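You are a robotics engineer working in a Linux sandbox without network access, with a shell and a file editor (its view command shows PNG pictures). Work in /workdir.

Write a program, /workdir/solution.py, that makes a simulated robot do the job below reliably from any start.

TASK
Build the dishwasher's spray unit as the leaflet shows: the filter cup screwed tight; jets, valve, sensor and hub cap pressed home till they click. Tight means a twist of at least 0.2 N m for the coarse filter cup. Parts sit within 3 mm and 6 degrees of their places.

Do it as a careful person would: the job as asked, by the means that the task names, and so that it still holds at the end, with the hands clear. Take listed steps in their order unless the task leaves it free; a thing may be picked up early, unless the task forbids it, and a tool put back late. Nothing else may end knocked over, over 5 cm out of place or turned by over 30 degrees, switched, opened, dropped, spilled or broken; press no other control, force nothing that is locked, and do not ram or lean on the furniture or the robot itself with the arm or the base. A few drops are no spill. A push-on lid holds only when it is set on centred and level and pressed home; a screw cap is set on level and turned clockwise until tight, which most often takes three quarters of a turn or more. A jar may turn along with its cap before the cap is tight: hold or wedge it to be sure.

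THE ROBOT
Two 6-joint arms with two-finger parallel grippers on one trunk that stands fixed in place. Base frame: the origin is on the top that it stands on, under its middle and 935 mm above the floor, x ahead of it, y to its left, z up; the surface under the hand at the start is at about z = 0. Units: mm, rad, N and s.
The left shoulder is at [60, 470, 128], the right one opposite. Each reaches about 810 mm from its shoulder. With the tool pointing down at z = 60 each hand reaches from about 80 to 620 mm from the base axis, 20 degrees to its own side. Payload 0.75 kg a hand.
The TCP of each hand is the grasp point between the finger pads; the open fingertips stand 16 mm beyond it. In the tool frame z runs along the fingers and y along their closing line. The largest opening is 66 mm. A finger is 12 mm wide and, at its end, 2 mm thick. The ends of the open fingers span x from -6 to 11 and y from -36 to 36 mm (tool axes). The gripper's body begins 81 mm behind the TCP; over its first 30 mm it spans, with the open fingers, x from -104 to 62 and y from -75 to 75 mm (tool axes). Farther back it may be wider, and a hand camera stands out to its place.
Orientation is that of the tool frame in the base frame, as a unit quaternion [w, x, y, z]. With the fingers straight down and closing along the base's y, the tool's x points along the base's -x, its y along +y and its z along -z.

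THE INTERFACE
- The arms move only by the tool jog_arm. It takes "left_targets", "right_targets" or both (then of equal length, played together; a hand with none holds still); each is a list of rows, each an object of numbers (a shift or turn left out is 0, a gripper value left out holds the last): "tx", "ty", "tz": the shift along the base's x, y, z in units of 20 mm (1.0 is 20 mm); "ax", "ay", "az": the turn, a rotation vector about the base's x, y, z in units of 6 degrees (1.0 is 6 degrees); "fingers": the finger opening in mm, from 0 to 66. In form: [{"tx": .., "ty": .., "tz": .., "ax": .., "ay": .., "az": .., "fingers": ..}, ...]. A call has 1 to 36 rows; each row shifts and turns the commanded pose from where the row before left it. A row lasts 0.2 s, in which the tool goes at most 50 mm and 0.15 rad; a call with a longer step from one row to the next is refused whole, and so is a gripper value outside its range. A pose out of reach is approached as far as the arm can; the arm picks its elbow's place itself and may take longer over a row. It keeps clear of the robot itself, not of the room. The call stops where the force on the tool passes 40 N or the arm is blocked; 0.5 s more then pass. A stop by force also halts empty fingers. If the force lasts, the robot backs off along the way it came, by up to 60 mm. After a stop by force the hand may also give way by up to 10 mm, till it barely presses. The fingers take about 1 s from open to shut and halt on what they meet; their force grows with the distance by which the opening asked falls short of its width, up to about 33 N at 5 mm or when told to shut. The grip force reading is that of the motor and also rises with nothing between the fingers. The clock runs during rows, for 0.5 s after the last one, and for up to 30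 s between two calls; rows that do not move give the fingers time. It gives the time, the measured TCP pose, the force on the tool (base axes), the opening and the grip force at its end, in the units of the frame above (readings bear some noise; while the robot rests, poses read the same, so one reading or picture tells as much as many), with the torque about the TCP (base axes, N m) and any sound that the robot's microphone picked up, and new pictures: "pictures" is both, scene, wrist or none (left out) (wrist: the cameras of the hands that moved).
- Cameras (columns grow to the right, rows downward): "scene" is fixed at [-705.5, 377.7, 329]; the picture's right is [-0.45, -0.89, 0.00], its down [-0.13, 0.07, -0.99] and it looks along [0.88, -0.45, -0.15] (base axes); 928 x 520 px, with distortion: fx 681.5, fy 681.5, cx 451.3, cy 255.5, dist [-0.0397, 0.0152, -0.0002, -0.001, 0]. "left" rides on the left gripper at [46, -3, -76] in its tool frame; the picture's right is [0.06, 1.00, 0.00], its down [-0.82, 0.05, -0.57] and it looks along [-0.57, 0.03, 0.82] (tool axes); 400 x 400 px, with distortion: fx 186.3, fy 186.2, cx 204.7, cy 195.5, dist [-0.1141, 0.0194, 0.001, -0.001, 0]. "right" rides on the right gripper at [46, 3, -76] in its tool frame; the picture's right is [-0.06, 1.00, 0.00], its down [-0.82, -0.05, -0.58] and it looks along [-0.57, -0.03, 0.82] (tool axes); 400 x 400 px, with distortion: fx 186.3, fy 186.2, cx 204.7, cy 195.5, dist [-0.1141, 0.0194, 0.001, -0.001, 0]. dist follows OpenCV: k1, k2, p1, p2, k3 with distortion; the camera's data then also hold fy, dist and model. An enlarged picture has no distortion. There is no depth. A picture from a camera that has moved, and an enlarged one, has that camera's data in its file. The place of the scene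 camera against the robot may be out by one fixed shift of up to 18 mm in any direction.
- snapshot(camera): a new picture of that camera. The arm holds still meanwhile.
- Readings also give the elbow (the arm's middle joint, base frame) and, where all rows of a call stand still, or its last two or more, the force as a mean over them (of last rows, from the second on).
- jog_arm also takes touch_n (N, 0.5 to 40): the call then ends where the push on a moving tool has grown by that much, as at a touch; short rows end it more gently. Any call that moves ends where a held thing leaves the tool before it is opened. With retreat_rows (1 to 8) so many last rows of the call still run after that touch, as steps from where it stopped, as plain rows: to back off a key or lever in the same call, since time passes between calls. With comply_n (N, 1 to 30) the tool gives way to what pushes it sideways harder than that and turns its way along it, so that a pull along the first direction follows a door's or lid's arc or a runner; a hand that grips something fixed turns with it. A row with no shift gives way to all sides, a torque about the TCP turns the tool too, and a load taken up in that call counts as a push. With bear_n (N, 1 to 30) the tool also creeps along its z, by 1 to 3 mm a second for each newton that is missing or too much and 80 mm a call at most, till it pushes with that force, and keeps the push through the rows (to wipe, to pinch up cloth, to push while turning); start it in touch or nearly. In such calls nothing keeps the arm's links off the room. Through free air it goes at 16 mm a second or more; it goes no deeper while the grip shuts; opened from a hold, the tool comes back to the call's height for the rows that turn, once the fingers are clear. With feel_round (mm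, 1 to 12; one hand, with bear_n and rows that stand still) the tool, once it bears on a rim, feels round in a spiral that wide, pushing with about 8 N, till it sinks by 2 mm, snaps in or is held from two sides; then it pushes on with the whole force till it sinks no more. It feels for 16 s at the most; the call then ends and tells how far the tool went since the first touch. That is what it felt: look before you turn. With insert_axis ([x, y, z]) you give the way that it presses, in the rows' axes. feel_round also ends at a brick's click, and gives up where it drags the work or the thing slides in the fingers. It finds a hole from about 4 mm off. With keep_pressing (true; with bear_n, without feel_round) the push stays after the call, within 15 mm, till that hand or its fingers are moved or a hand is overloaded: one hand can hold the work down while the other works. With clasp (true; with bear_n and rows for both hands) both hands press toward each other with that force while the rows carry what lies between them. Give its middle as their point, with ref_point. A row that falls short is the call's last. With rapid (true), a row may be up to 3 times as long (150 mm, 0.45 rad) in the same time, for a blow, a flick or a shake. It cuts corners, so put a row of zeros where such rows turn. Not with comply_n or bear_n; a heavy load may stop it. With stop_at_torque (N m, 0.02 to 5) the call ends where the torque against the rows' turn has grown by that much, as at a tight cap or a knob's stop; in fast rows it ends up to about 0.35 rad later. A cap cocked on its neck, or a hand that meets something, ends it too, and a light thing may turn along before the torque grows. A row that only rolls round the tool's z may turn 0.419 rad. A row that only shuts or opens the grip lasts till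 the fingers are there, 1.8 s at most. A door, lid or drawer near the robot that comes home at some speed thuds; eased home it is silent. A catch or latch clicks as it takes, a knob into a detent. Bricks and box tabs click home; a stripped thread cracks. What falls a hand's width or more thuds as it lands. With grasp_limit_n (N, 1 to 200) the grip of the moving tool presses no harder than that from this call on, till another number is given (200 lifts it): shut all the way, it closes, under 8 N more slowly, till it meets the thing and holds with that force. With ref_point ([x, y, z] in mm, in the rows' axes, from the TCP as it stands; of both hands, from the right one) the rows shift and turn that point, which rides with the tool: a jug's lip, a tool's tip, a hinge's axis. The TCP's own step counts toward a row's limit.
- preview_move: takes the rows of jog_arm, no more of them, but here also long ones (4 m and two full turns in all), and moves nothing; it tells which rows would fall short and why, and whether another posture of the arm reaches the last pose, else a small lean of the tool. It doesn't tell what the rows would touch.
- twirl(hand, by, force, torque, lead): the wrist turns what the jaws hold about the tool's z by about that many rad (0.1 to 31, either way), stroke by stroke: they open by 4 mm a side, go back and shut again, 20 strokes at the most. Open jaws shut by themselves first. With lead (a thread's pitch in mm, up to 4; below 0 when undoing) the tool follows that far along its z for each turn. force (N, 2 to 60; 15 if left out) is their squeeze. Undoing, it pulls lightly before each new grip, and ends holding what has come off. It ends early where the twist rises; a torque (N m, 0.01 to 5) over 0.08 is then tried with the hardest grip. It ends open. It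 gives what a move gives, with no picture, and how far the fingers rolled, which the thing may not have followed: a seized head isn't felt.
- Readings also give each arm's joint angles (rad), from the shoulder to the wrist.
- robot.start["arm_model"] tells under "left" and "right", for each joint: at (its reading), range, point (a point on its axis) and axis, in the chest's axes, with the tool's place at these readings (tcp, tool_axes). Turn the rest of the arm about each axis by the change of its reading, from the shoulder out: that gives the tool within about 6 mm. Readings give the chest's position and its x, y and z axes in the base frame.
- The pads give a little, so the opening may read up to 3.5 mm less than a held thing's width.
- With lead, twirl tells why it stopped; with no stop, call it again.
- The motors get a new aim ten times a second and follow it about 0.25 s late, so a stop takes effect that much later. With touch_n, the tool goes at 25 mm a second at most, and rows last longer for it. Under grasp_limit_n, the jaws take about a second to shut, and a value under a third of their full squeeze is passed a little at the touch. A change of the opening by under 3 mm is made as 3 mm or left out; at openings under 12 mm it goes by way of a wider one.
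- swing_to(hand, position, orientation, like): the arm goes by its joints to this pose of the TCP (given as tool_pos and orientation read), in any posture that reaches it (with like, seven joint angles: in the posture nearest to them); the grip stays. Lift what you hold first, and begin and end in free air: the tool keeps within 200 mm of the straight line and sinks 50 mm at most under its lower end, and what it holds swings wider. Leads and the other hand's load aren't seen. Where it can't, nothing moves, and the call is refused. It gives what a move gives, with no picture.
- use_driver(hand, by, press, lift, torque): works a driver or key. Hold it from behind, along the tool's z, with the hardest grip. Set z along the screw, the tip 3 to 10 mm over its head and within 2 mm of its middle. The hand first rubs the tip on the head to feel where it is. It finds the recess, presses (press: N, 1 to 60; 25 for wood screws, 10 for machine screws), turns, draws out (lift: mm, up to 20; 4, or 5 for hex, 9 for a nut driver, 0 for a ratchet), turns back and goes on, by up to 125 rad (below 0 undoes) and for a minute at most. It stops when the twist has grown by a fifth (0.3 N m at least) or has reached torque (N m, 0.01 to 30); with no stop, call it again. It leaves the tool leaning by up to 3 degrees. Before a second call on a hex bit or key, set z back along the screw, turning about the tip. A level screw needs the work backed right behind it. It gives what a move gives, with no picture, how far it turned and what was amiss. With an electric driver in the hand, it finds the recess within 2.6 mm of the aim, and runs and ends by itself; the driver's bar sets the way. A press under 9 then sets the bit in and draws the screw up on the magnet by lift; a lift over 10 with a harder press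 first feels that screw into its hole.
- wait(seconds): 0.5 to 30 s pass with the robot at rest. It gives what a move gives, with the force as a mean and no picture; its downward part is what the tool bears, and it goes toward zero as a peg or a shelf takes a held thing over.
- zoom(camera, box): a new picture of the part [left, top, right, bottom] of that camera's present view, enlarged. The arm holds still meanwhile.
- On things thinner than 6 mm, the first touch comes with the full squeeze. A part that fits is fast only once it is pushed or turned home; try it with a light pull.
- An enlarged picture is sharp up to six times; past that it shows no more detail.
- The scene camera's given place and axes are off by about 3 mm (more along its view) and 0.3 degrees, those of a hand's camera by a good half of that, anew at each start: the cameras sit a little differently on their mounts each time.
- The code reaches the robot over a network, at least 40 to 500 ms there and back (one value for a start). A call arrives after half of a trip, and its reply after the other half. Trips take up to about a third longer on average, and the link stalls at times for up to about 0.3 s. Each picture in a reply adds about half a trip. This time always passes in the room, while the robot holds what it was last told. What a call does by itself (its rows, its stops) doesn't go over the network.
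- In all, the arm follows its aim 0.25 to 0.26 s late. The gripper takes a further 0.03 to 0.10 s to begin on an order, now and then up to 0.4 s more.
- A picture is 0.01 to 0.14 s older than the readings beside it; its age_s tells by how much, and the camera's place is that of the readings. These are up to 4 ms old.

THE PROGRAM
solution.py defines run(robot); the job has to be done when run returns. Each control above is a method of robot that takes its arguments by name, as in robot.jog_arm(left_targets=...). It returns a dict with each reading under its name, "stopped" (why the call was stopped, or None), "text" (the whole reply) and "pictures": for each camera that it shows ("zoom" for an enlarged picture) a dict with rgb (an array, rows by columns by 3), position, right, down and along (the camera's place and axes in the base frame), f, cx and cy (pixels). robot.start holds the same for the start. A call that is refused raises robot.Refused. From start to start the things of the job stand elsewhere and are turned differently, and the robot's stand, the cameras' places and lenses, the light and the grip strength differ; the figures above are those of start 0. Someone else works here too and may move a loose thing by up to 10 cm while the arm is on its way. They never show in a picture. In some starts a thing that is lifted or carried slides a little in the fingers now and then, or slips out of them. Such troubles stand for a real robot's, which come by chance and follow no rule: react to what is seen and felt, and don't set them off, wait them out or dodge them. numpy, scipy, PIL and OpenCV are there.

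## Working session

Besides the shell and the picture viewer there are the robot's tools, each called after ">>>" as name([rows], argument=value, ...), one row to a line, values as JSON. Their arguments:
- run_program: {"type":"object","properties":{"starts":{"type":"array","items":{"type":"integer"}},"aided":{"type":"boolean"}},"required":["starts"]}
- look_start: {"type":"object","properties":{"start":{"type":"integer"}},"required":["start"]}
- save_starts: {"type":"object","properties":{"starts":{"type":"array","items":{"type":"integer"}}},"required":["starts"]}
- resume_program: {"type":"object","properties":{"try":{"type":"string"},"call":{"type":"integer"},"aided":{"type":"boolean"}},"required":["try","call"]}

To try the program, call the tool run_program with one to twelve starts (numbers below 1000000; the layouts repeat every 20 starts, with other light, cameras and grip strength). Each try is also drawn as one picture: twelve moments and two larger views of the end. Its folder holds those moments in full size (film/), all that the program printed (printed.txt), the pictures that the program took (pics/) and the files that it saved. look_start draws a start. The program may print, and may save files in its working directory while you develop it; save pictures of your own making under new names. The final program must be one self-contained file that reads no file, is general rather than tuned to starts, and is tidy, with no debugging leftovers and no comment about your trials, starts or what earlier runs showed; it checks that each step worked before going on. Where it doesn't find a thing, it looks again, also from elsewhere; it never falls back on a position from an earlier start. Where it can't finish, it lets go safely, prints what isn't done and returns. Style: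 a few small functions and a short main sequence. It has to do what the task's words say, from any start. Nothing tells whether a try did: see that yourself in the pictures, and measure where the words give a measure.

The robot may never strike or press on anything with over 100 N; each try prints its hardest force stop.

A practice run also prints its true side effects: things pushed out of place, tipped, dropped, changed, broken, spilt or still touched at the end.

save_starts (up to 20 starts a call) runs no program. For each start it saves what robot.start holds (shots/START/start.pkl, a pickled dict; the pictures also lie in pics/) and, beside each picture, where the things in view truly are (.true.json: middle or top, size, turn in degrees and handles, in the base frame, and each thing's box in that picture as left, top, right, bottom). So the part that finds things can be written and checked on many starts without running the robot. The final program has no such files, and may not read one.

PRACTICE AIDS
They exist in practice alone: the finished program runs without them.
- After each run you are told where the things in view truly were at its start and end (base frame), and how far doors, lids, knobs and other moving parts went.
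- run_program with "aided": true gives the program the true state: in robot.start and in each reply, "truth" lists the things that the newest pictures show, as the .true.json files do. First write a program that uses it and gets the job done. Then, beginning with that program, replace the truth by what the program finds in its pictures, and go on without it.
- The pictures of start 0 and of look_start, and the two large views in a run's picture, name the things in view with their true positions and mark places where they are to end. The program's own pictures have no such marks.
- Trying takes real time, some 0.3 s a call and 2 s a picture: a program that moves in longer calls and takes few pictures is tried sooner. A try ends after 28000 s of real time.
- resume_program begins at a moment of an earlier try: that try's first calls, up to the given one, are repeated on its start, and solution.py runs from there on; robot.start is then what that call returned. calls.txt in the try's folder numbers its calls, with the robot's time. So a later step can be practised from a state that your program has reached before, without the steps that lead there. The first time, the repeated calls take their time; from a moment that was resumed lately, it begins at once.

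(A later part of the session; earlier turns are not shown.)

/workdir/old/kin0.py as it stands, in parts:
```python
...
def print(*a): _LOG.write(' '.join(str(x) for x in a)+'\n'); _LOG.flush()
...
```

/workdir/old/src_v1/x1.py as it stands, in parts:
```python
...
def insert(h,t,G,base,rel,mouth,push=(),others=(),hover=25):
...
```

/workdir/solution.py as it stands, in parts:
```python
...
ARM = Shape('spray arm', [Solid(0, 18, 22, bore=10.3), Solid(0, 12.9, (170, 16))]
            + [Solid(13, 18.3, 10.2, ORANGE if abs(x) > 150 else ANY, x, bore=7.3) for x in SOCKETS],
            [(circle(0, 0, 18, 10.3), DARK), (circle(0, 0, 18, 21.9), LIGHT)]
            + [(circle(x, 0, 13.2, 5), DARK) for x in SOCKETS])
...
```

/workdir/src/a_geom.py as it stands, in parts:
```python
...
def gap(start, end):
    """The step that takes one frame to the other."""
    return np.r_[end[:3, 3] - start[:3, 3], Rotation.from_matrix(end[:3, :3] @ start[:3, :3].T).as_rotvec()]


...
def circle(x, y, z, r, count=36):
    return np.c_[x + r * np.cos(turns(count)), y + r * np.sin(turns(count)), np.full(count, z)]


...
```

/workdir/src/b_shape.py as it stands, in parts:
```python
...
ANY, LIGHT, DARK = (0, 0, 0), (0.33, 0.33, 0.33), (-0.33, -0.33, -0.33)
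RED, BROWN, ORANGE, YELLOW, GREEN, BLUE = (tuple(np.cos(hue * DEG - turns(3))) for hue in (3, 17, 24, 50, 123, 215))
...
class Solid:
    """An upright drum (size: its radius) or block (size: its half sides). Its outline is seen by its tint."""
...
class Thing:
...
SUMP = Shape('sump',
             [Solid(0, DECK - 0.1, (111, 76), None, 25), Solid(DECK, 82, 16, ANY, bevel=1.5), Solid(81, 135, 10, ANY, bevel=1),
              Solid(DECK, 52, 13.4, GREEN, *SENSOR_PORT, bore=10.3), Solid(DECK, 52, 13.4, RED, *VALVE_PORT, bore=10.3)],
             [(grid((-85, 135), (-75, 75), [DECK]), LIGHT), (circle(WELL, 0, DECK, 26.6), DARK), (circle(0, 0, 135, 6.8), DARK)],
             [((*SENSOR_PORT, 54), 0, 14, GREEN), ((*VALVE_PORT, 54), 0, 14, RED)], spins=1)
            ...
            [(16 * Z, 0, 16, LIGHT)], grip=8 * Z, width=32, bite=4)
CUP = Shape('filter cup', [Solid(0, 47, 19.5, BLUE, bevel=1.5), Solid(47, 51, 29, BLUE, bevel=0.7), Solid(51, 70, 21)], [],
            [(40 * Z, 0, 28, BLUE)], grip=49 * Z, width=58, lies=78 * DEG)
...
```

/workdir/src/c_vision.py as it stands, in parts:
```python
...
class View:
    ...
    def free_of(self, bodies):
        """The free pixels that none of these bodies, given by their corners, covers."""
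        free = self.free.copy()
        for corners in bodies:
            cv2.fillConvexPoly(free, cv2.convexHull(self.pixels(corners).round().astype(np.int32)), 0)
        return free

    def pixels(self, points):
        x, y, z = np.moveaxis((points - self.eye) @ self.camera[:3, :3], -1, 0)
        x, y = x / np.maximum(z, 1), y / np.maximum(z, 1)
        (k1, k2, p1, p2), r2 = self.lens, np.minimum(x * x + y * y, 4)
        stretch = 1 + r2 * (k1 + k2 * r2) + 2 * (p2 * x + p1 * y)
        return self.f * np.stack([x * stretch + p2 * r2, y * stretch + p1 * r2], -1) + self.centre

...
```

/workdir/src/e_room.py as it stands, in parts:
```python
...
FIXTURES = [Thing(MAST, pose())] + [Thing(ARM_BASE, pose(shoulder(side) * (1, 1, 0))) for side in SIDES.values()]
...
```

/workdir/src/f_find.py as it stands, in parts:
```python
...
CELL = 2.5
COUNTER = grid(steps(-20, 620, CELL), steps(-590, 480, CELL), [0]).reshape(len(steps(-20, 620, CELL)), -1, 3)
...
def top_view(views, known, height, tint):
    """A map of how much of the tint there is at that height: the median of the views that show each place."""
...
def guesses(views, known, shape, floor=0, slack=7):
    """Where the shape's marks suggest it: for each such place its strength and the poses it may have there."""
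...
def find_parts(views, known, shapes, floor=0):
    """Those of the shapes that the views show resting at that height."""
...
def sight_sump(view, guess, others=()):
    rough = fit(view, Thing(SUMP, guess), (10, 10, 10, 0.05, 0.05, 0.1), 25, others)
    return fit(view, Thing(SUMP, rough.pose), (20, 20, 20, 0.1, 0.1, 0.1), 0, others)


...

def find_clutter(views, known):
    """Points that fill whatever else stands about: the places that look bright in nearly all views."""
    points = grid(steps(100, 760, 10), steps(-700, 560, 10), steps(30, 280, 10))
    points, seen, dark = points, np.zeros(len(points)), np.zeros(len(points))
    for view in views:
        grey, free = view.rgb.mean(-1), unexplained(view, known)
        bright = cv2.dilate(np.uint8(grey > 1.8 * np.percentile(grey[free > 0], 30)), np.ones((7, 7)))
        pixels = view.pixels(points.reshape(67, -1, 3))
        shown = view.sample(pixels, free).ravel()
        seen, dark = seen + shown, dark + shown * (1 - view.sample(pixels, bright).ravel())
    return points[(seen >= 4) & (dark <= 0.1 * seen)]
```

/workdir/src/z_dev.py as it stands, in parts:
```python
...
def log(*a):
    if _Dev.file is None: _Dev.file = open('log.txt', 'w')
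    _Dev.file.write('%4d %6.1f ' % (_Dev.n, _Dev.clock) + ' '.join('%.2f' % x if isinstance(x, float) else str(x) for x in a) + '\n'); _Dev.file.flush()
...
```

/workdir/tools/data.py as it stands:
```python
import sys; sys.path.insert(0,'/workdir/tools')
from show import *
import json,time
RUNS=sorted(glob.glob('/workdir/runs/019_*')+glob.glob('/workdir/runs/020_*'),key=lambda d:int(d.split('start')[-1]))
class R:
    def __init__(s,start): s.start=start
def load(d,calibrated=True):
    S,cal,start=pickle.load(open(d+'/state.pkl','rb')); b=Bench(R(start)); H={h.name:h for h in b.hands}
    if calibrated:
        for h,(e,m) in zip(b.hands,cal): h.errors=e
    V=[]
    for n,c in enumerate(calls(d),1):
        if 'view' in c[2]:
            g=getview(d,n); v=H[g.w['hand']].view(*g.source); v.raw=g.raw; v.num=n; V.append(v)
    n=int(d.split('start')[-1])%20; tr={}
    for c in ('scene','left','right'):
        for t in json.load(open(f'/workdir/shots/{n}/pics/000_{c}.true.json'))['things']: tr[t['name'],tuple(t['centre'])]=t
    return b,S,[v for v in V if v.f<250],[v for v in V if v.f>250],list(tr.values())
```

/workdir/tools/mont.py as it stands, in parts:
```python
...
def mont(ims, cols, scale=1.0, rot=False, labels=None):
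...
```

View /workdir/tmp/a.png

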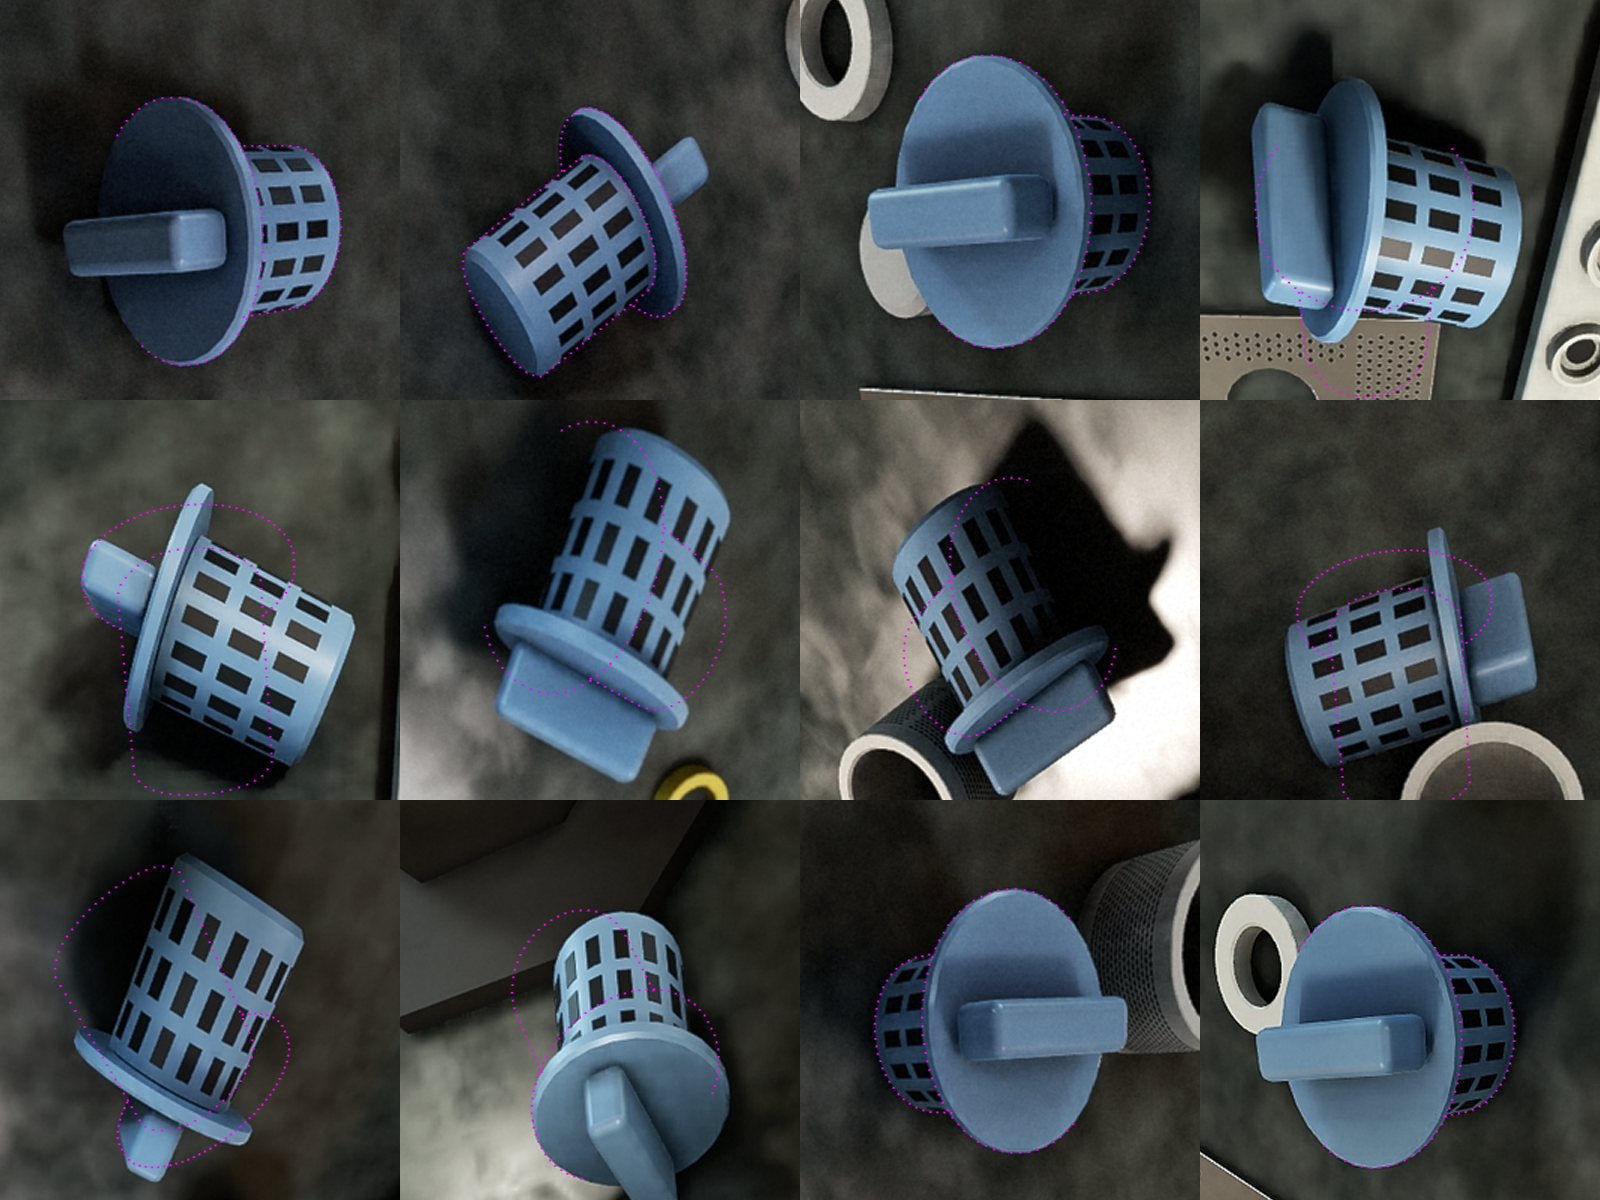

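```bash
cd /workdir && python3 - <<'EOF'
import re
p='src/b_shape.py'; s=open(p).read()
s=s.replace("[Solid(0, 47, 19.5, ANY, bevel=1.5), Solid(47, 51, 29, ANY, bevel=0.7), Solid(51, 70, 21)]","[Solid(0, 47, 19.5, BLUE, bevel=1.5), Solid(47, 51, 29, BLUE, bevel=0.7), Solid(51, 70, 21)]")
open(p,'w').write(s)
EOF
cat > tools/clut.py <<'EOF'
import sys; sys.path.insert(0,'/workdir/tools')
from data import *
ims=[]
for d in RUNS[:int(sys.argv[1])]:
    b,S,V,Zm,tr=load(d); K=FIXTURES+[Thing(SUMP,S)]; t=time.time(); C=find_clutter(V,K); print(d[-7:],len(C),time.time()-t)
    im=np.clip(top_view(V,K,10,LIGHT),0,255).astype(np.uint8); im=cv2.copyMakeBorder(cv2.cvtColor(im,cv2.COLOR_GRAY2BGR),0,60,45,35,cv2.BORDER_CONSTANT)
    for p in C[np.argsort(C[:,2])]:
        c=cv2.applyColorMap(np.uint8([[p[2]*.9]]),cv2.COLORMAP_JET)[0,0].tolist()
        cv2.circle(im,(int((p[1]+590)/2.5)+45,int((p[0]+20)/2.5)),1,c,-1)
    ims.append(im[::-1,::-1].copy())
cv2.imwrite('/workdir/tmp/a.png',mont(ims,3))
EOF
python3 tools/clut.py 9
```

```text
Traceback (most recent call last):
  File "/workdir/tools/clut.py", line 5, in <module>
    b,S,V,Zm,tr=load(d); K=FIXTURES+[Thing(SUMP,S)]; t=time.time(); C=find_clutter(V,K); print(d[-7:],len(C),time.time()-t)
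                                                                      ~~~~~~~~~~~~^^^^^
  File "/workdir/src/f_find.py", line 107, in find_clutter
    bright = cv2.dilate(np.uint8(grey > 1.8 * np.percentile(grey[free > 0], 30)), np.ones((7, 7)))
                                              ~~~~~~~~~~~~~^^^^^^^^^^^^^^^^^^^^
    return _quantile_unchecked(
        a, q, axis, out, overwrite_input, method, keepdims, weights)
    return _ureduce(a,
                    func=_quantile_ureduce_func,
    ...<5 lines>...
                    overwrite_input=overwrite_input,
                    method=method)
    r = func(a, **kwargs)
    result = _quantile(arr,
                       quantiles=q,
    ...<2 lines>...
                       out=out,
                       weights=wgt)
    slices_having_nans = np.isnan(arr[-1, ...])
                                  ~~~^^^^^^^^^
IndexError: index -1 is out of bounds for axis 0 with size 0
```

View /workdir/tmp/a.png

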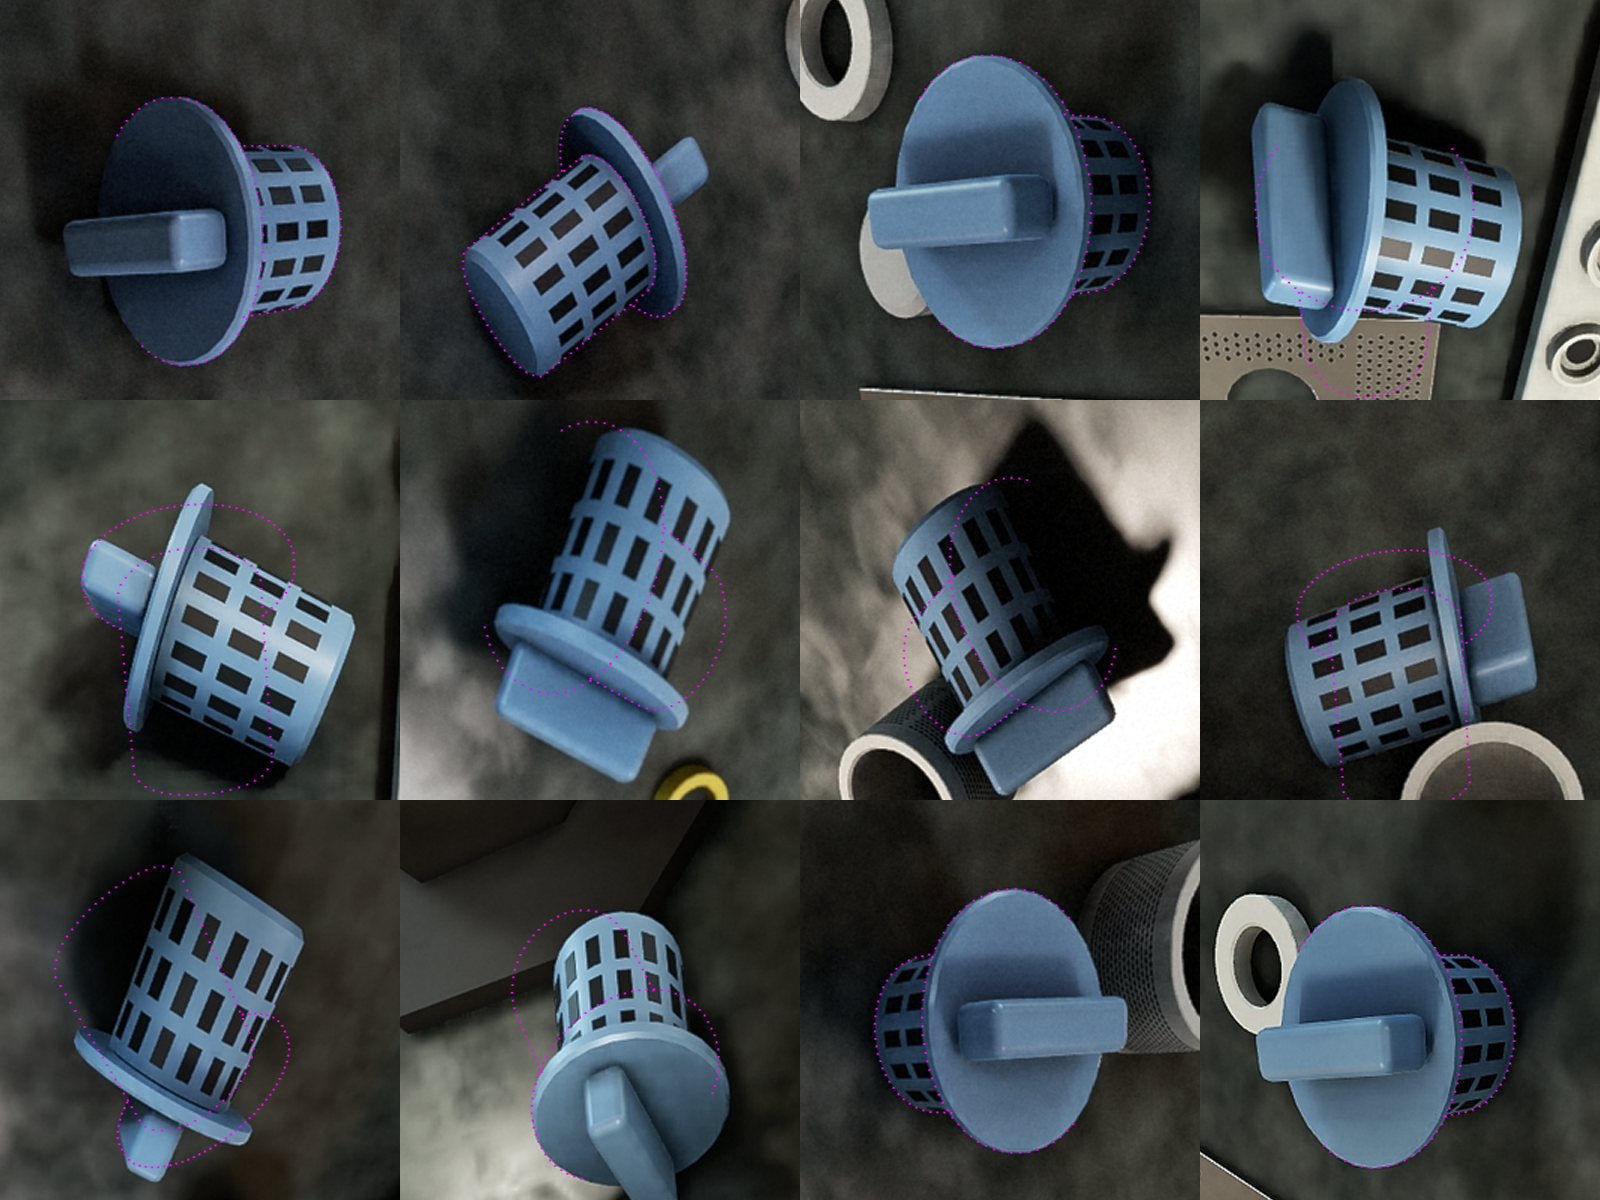

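```bash
cd /workdir && python3 - <<'EOF'
p='src/c_vision.py'; s=open(p).read()
s=s.replace("""        for corners in bodies:
            cv2.fillConvexPoly(free, cv2.convexHull(self.pixels(corners).round().astype(np.int32)), 0)
""","""        for corners in bodies:
            corners = corners[(corners - self.eye) @ self.camera[:3, 2] > 5]
            if len(corners):
                cv2.fillConvexPoly(free, cv2.convexHull(self.pixels(corners).round().astype(np.int32)), 0)
""")
open(p,'w').write(s)
EOF
python3 tools/clut.py 9
```

```text
Still running in the background as job /tmp/bash_jobs.1000/e4219b5f0609 (pid 4594).
```

View /workdir/tmp/a.png

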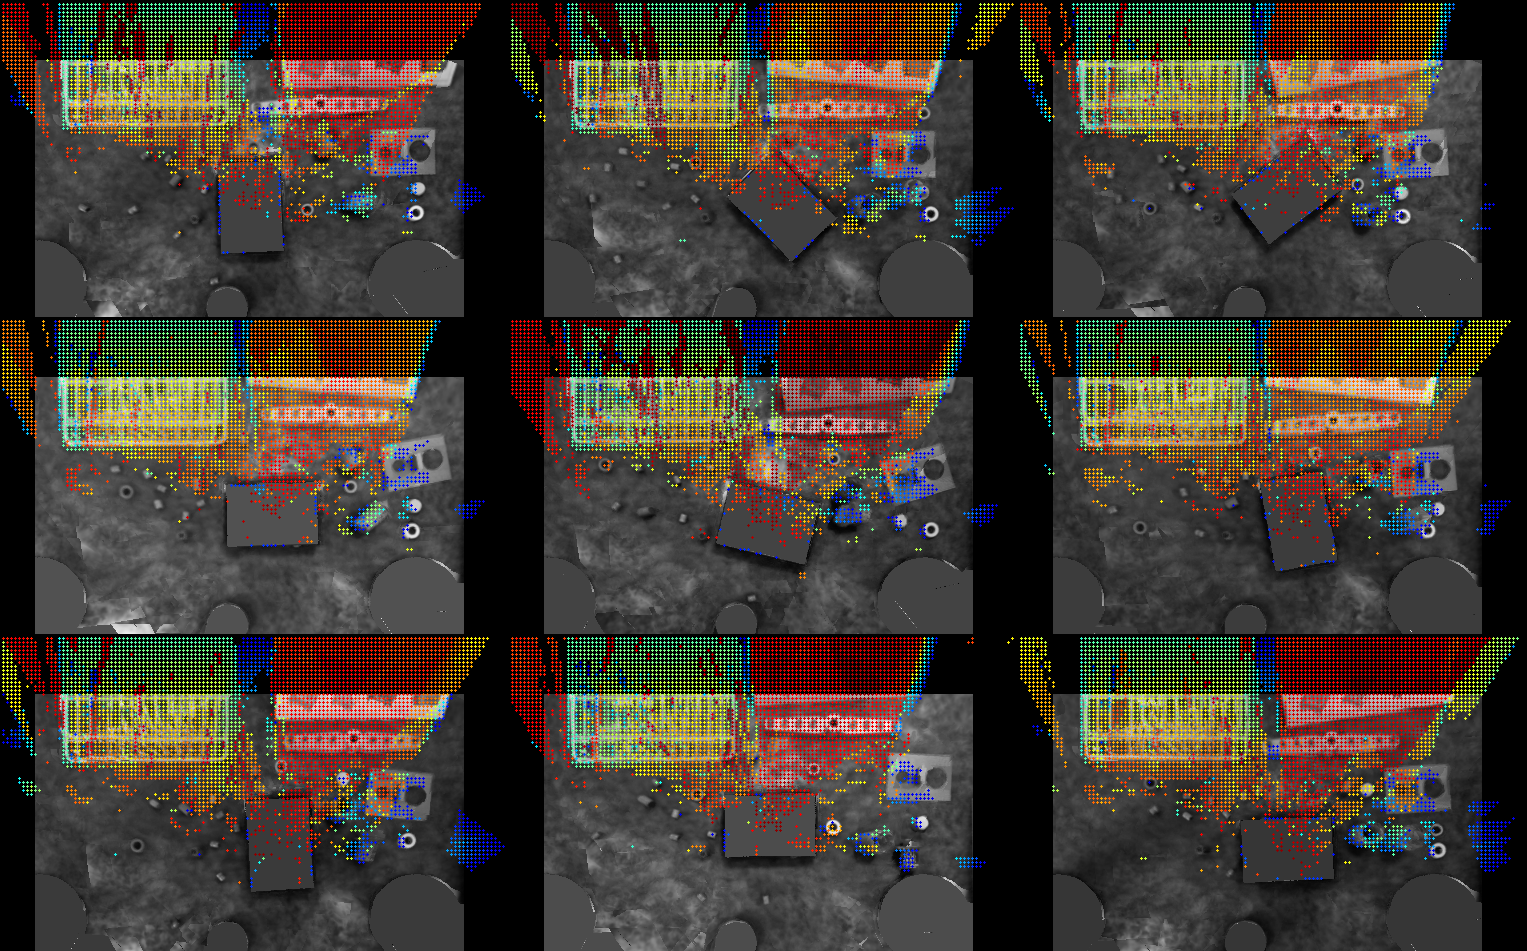

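```bash
cd /workdir; J=/tmp/bash_jobs.1000/e4219b5f0609; cat $J/stdout $J/stderr; cat $J/rc 2>/dev/null || kill -- -$(cat $J/pid); grep -n "camera\[:3, 2\] > 5" src/c_vision.py
```

```text
_start1 46525 0.3991246223449707
_start2 45745 0.3478410243988037
_start3 41728 0.34681105613708496
_start4 42039 0.36095523834228516
_start8 43878 0.3408083915710449
_start9 45222 0.3350660800933838
start10 47787 0.31354331970214844
start11 39772 0.3856673240661621
start14 50353 0.3357524871826172
0
21:            corners = corners[(corners - self.eye) @ self.camera[:3, 2] > 5]
```

View /workdir/tmp/a.png

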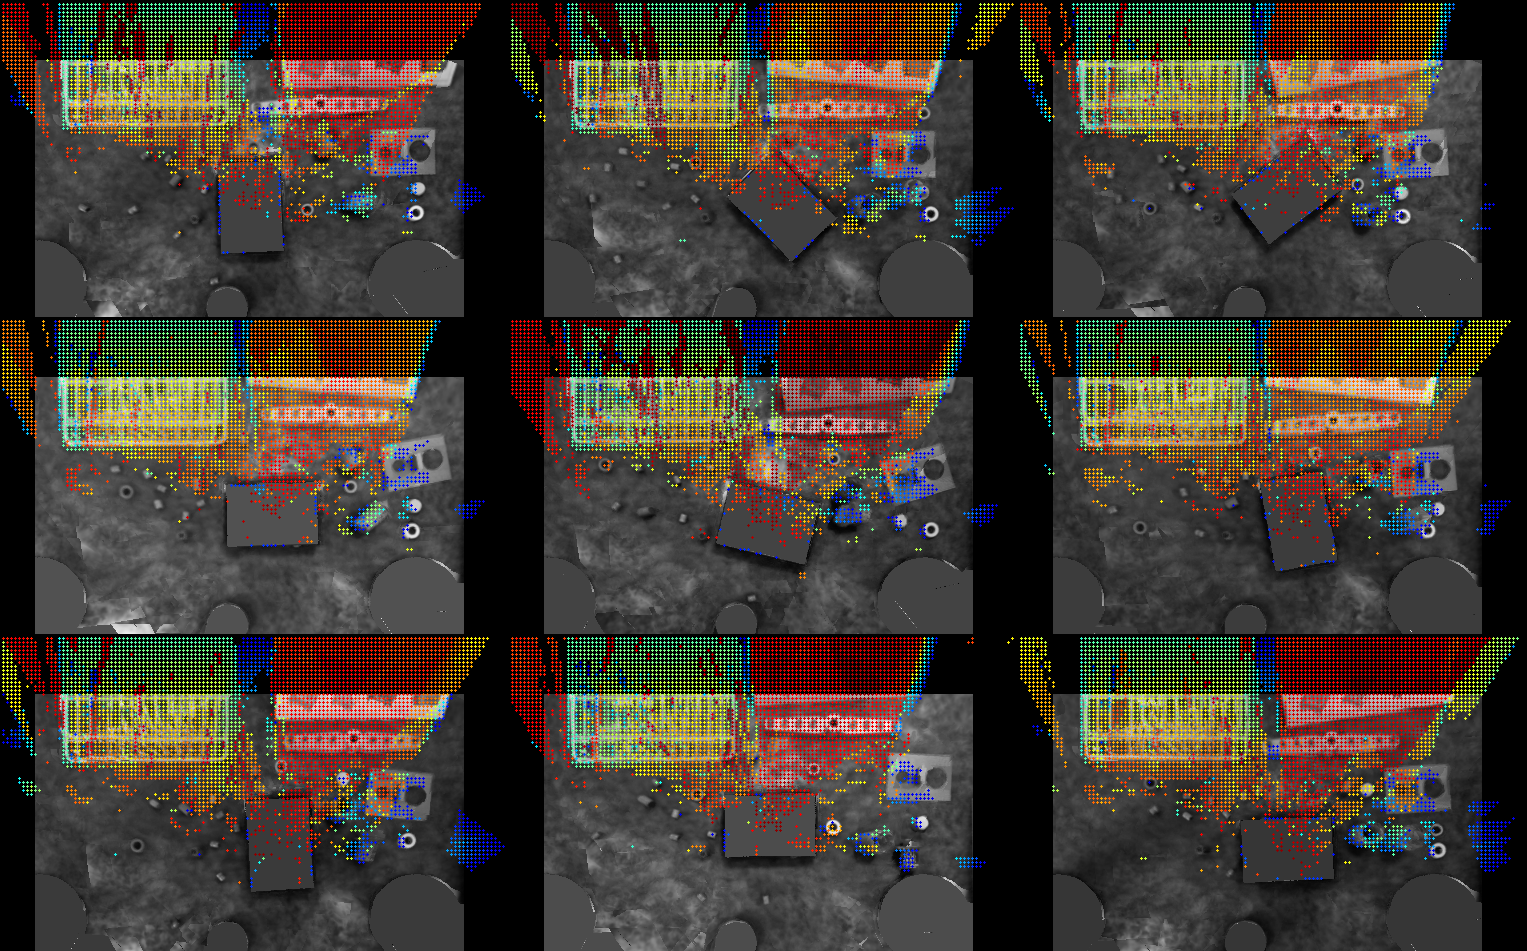

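```bash
cd /workdir && sed -i 's/^COUNTER = .*/COUNTER = grid(steps(-20, 730, CELL), steps(-720, 560, CELL), [0]).reshape(len(steps(-20, 730, CELL)), -1, 3)/' src/f_find.py && cat > tools/clut.py <<'EOF'
import sys; sys.path.insert(0,'/workdir/tools')
from data import *
ims=[]
for d in RUNS[:9:2]+RUNS[-1:]:
    b,S,V,Zm,tr=load(d); K=FIXTURES+[Thing(SUMP,S)]
    im=np.clip(top_view(V,K,10,LIGHT),0,255).astype(np.uint8); im=cv2.cvtColor(im,cv2.COLOR_GRAY2BGR)
    ims.append(im[::-1,::-1].copy())
cv2.imwrite('/workdir/tmp/a.png',mont(ims,3))
EOF
timeout 200 python3 tools/clut.py
```

```text
(no output)
```

View /workdir/tmp/a.png

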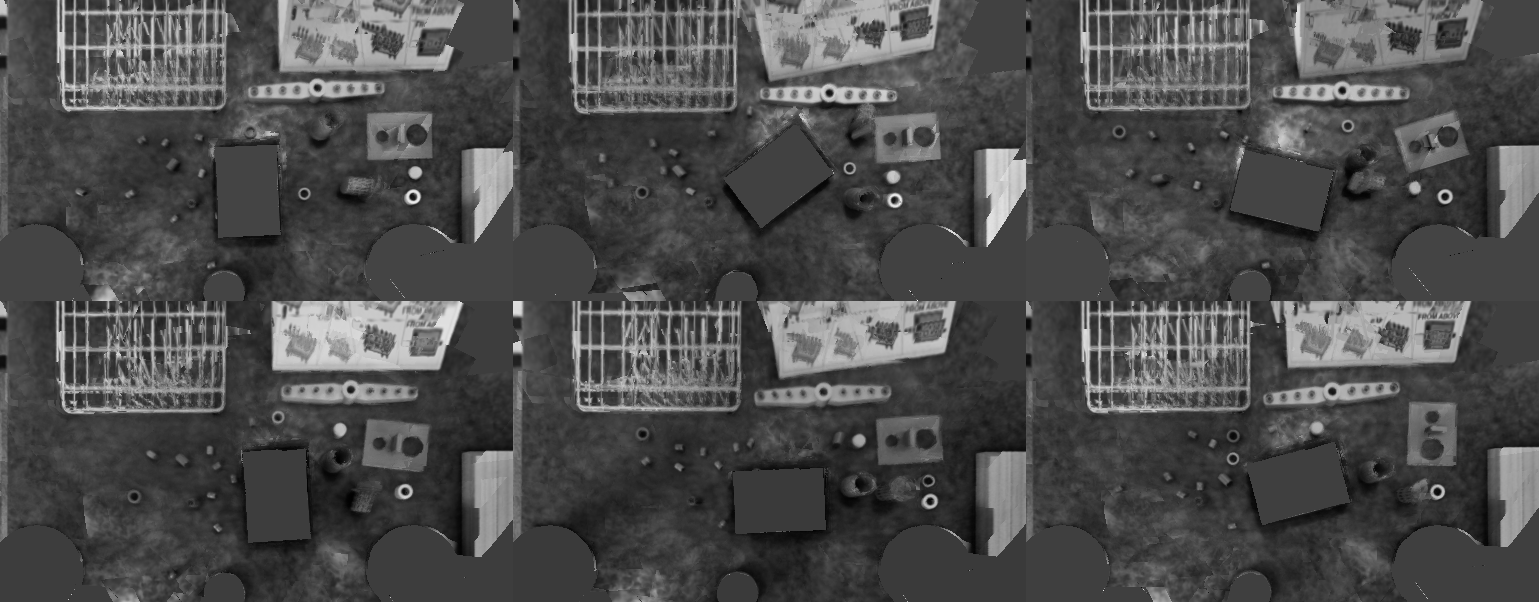

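```bash
cd /workdir && python3 - <<'EOF'
p='src/f_find.py'; s=open(p).read()
i=s.index("def find_clutter")
s=s[:i]+'''def find_clutter(views, known):
    """Points on the large light things about: a wire basket with its flaring rim, and boards, which at worst slope away."""
    def patch(size):
        return cv2.getStructuringElement(cv2.MORPH_ELLIPSE, (int(size / CELL) | 1,) * 2)

    light = top_view(views, known, 10, LIGHT)
    light /= np.median(light)
    filled = cv2.morphologyEx(np.uint8(light > 1.8), cv2.MORPH_CLOSE, patch(40))
    cv2.drawContours(filled, cv2.findContours(filled, cv2.RETR_EXTERNAL, cv2.CHAIN_APPROX_SIMPLE)[0], -1, 1, cv2.FILLED)
    large = filled & cv2.dilate(cv2.erode(filled, patch(140)), patch(200))
    solid = cv2.morphologyEx(np.uint8(light > 1.5), cv2.MORPH_OPEN, patch(25))
    basket = large & (cv2.blur(large * (solid - 0.55), (81, 81)) < 0)
    heights = np.maximum(125 * cv2.dilate(basket, patch(40)), large * 30 + 1.7 * CELL * cv2.distanceTransform(large, cv2.DIST_L2, 3) * (1 - basket))
    log('clut', light, solid, heights)
    return np.vstack([COUNTER[::4, ::4][heights[::4, ::4] >= z] + z * Z for z in range(25, 270, 20)])
'''
open(p,'w').write(s)
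EOF
cat > tools/clut.py <<'EOF'
import sys; sys.path.insert(0,'/workdir/tools')
import show
L=[]; show.log=lambda *a: L.append(a)
from data import *
ims=[]
for d in RUNS[:9]:
    b,S,V,Zm,tr=load(d); K=FIXTURES+[Thing(SUMP,S)]; K+=find_parts(V,K,[ARM]); C=find_clutter(V,K); _,light,solid,H=L[-1]; print(len(C))
    ims.append(np.dstack([light*60,solid*80+light*30,np.where(H>0,H*.7+50,0)]).clip(0,255).astype(np.uint8)[::-1,::-1].copy())
cv2.imwrite('/workdir/tmp/a.png',mont(ims,3))
EOF
timeout 300 python3 tools/clut.py
```

```text
12885
14371
13242
13279
12709
13677
15983
12043
13749
```

View /workdir/tmp/a.png

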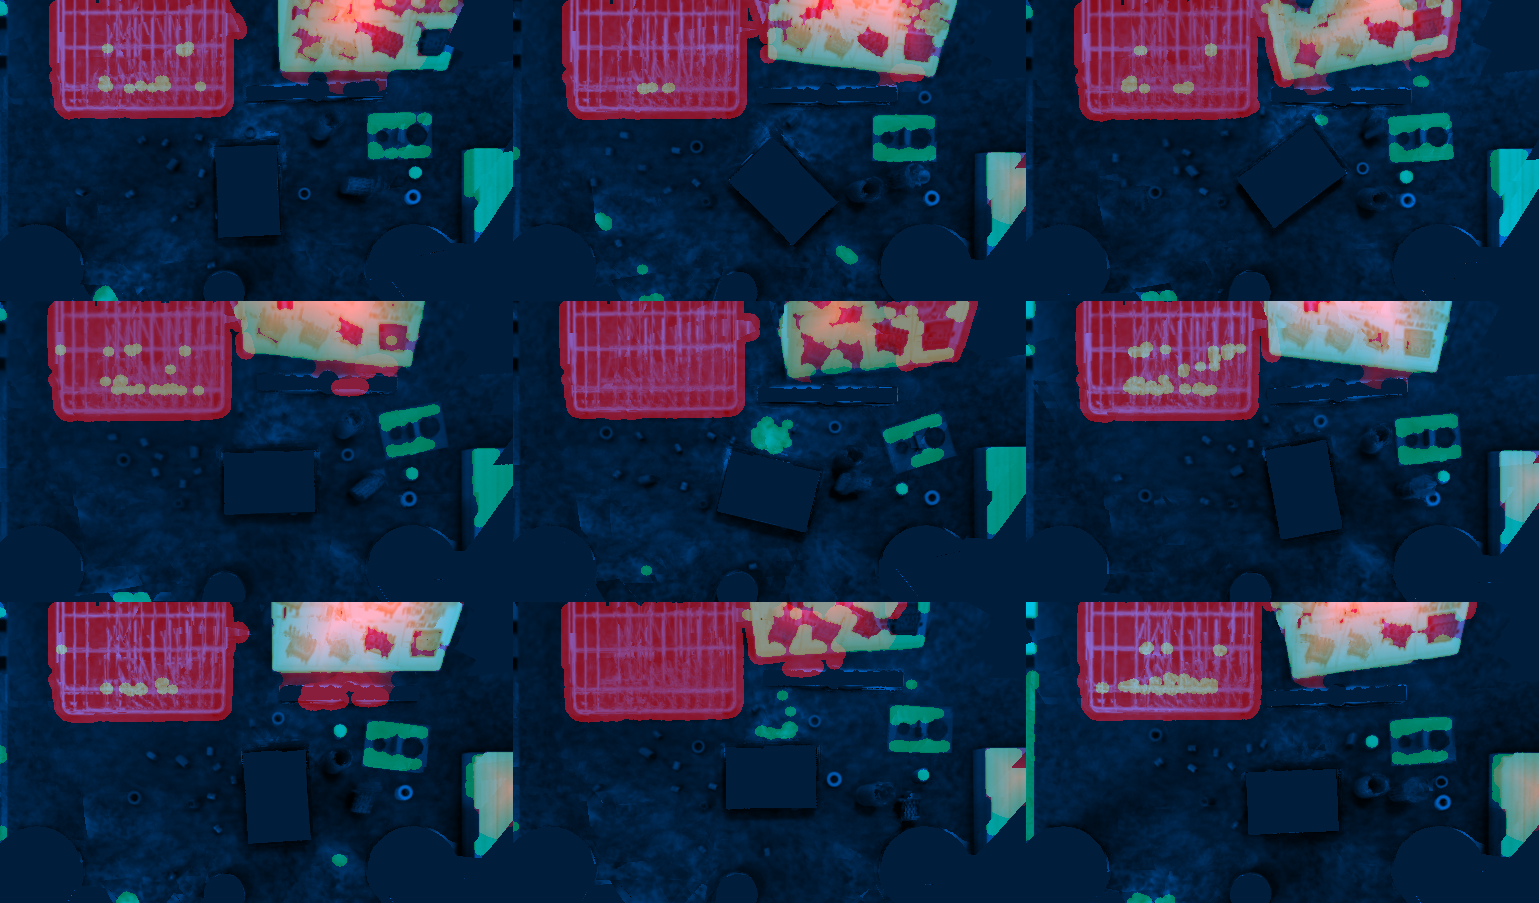

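```bash
cd /workdir && grep -l "def both" -r old runs/016* 2>/dev/null | head -3; f=$(grep -l "def both" -r old runs/016* | head -1); sed -n '/def both/,/DEV ONLY/p' $f | head -50
cat > tools/t8.py <<'EOF'
import sys; sys.path.insert(0,'/workdir/tools')
from data import *
for d in RUNS:
    b,S,V,Zm,tr=load(d,False); o=[]
    for v in V[:16]:
        for s,p in guesses([v],[],SUMP,slack=12)[:3]:
            F=sight_sump(v,p[0]); g=gap(S,F.pose); o.append(('%d:%d/%d/%d' if norm(g[:2])<50 and abs(g[5])<.2 else '(%d:%d/%d/%d)')%(v.num,s,F.score*100,F.count))
    print(d[-7:],' '.join(o))
EOF
timeout 500 python3 tools/t8.py
```

```text
runs/016_start0/solution.py
def both(*jobs):
    rows={}
    for h,T,f in jobs:
        q=h.joints_at(T); rows[h.name+'_targets']=h.rows(np.linspace(h.aim,h.aim_for(q,0)+h.load(q,-f*Z),4)[1:])
    h.call('jog_arm',**rows); return h.readings['text']
def run(robot):
    (L,R),S=restore(robot,'/workdir/runs/007_start0/state.pkl'); h=L
    A0=S.pose@yawed((0,0,100.5),0); A=Thing(ARM,A0); D=(1,1,1,.03,.03,.05)
    def arm(h,w,pts=None,o=()):
        v=h.look(pts); F=fit(v,A,D,8,o); F=fit(v,Thing(ARM,F.pose),D,0,o); A.pose=F.pose; log('arm',w,F.score,g6(np.eye(4),inv(A0)@A.pose))
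    arm(R,'first'); B=tool_at(put(A0,(155,0,13)),np.pi/2); R.settle(up(B,50),2,1); R.grip(0); arm(R,'B over')
    for c,yaw,x in (((331,164),7,-50),((365,199),-37,-120),((366,53),-7,-155)):
        t=Thing(WASH_JET,lying((c[0]-3,c[1],7),yaw+180,90,19))
        G=pick(L,t,inv(t.pose)@tool_at(put(t.pose,13*Z),yaw*DEG,45*DEG,4),14); a=bearing(G[:,2])/DEG
        rel=yawed((x,0,13),90-50-a); travel(h,up(A0@rel@G,30)); G=inhand(h,t,G); t.pose=h.tool@inv(G); arm(h,'hover',None,[t])
        R.settle(up(B,10),1,3); R.glide(B,3); log('B',g6(B,R.tool)); arm(h,'held',None,[t]); arm(h,'zoom',put(A.pose@rel,circle(0,0,5,45)),[t]); goal=A.pose@rel
        h.settle(up(goal@G,9),.8,3); state(h,t,G,goal,'above'); h.glide(up(goal@G,3),2); state(h,t,G,goal,'in'); h.look(put(goal,circle(0,0,5,20)))
        T=h.tool
        for p in (3,6,9,12,15,18,21,24):
            txt=both((L,T,p),(R,B,p*abs(x)/155)); state(h,t,G,goal,'push %d'%p); log('      B',g6(B,R.tool),R.readings['right_ft_force'])
            if 'snap' in txt: break
        h.look(put(goal,circle(0,0,5,20))); both((L,L.tool,0),(R,R.tool,0)); t.pose=goal; leave(L,t); R.glide(up(B,30)); arm(h,'after')


# ================================================================ DEV ONLY
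_start1 15:10/86/136 (15:10/19/183) (17:26/19/161) (17:26/19/161) 30:10/77/62 32:6/84/143 (32:5/15/198) (34:21/17/156) (34:7/18/173) 34:4/89/202
_start2 15:8/85/72 (28:7/22/58) (30:6/14/175) (32:9/19/195) 32:7/88/156 (34:9/26/153) 34:5/83/199 (36:10/30/120)
_start3 (15:17/29/65) (17:30/17/165) (17:18/19/163) (19:17/16/199) 26:14/74/60 (30:4/27/141) (32:33/20/192) 32:12/87/175 (34:38/20/125) (34:11/23/113)
_start4 (7:7/19/81) (17:3/17/194) (17:3/15/192) (28:3/14/110) 32:12/86/179 (32:6/22/137) (32:6/22/137) 34:10/81/180
_start8 (7:11/19/72) (15:6/16/202) (15:6/14/200) (15:6/18/200) (17:6/20/186) (17:6/16/182) (17:6/16/184) (19:8/26/176) (21:10/27/97) (21:10/20/94) (21:10/20/87) (32:8/24/151) (34:13/24/72)
_start9 (13:9/21/49) (13:9/17/48) (13:9/16/52) (15:16/12/167) 15:11/66/101 (17:24/14/183) 30:6/80/61 (30:4/20/176) (30:4/18/179) (32:16/10/123) 32:6/87/146 34:4/83/197 36:4/77/177
start10 (13:18/25/48) (17:22/19/157) (17:7/25/169) (17:6/30/181) (19:21/23/80) (19:3/17/98) (30:4/28/84) (34:23/14/162) 34:10/89/198 (34:6/14/91) 36:12/91/176 38:12/87/137
start11 (9:4/22/102) 15:4/80/128 (15:3/26/91) (15:3/26/91) (19:6/30/174) 32:10/86/178 (32:10/26/127)
start14 17:5/83/149 24:7/71/51 34:12/90/207 (36:18/24/128) 36:8/89/164
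start17 (15:13/14/187) (17:15/22/165) (17:14/15/191) 17:6/83/152 (19:4/30/156) (19:4/26/155) (19:4/27/157) (32:18/19/161) (32:11/15/109) (32:11/17/113) 34:10/90/185 (34:10/24/97) (34:10/24/98)
```

```bash
cd /workdir && python3 tools/show.py k=0.8 '8:' 15 17 32 34 36
```

```text
(no output)
```

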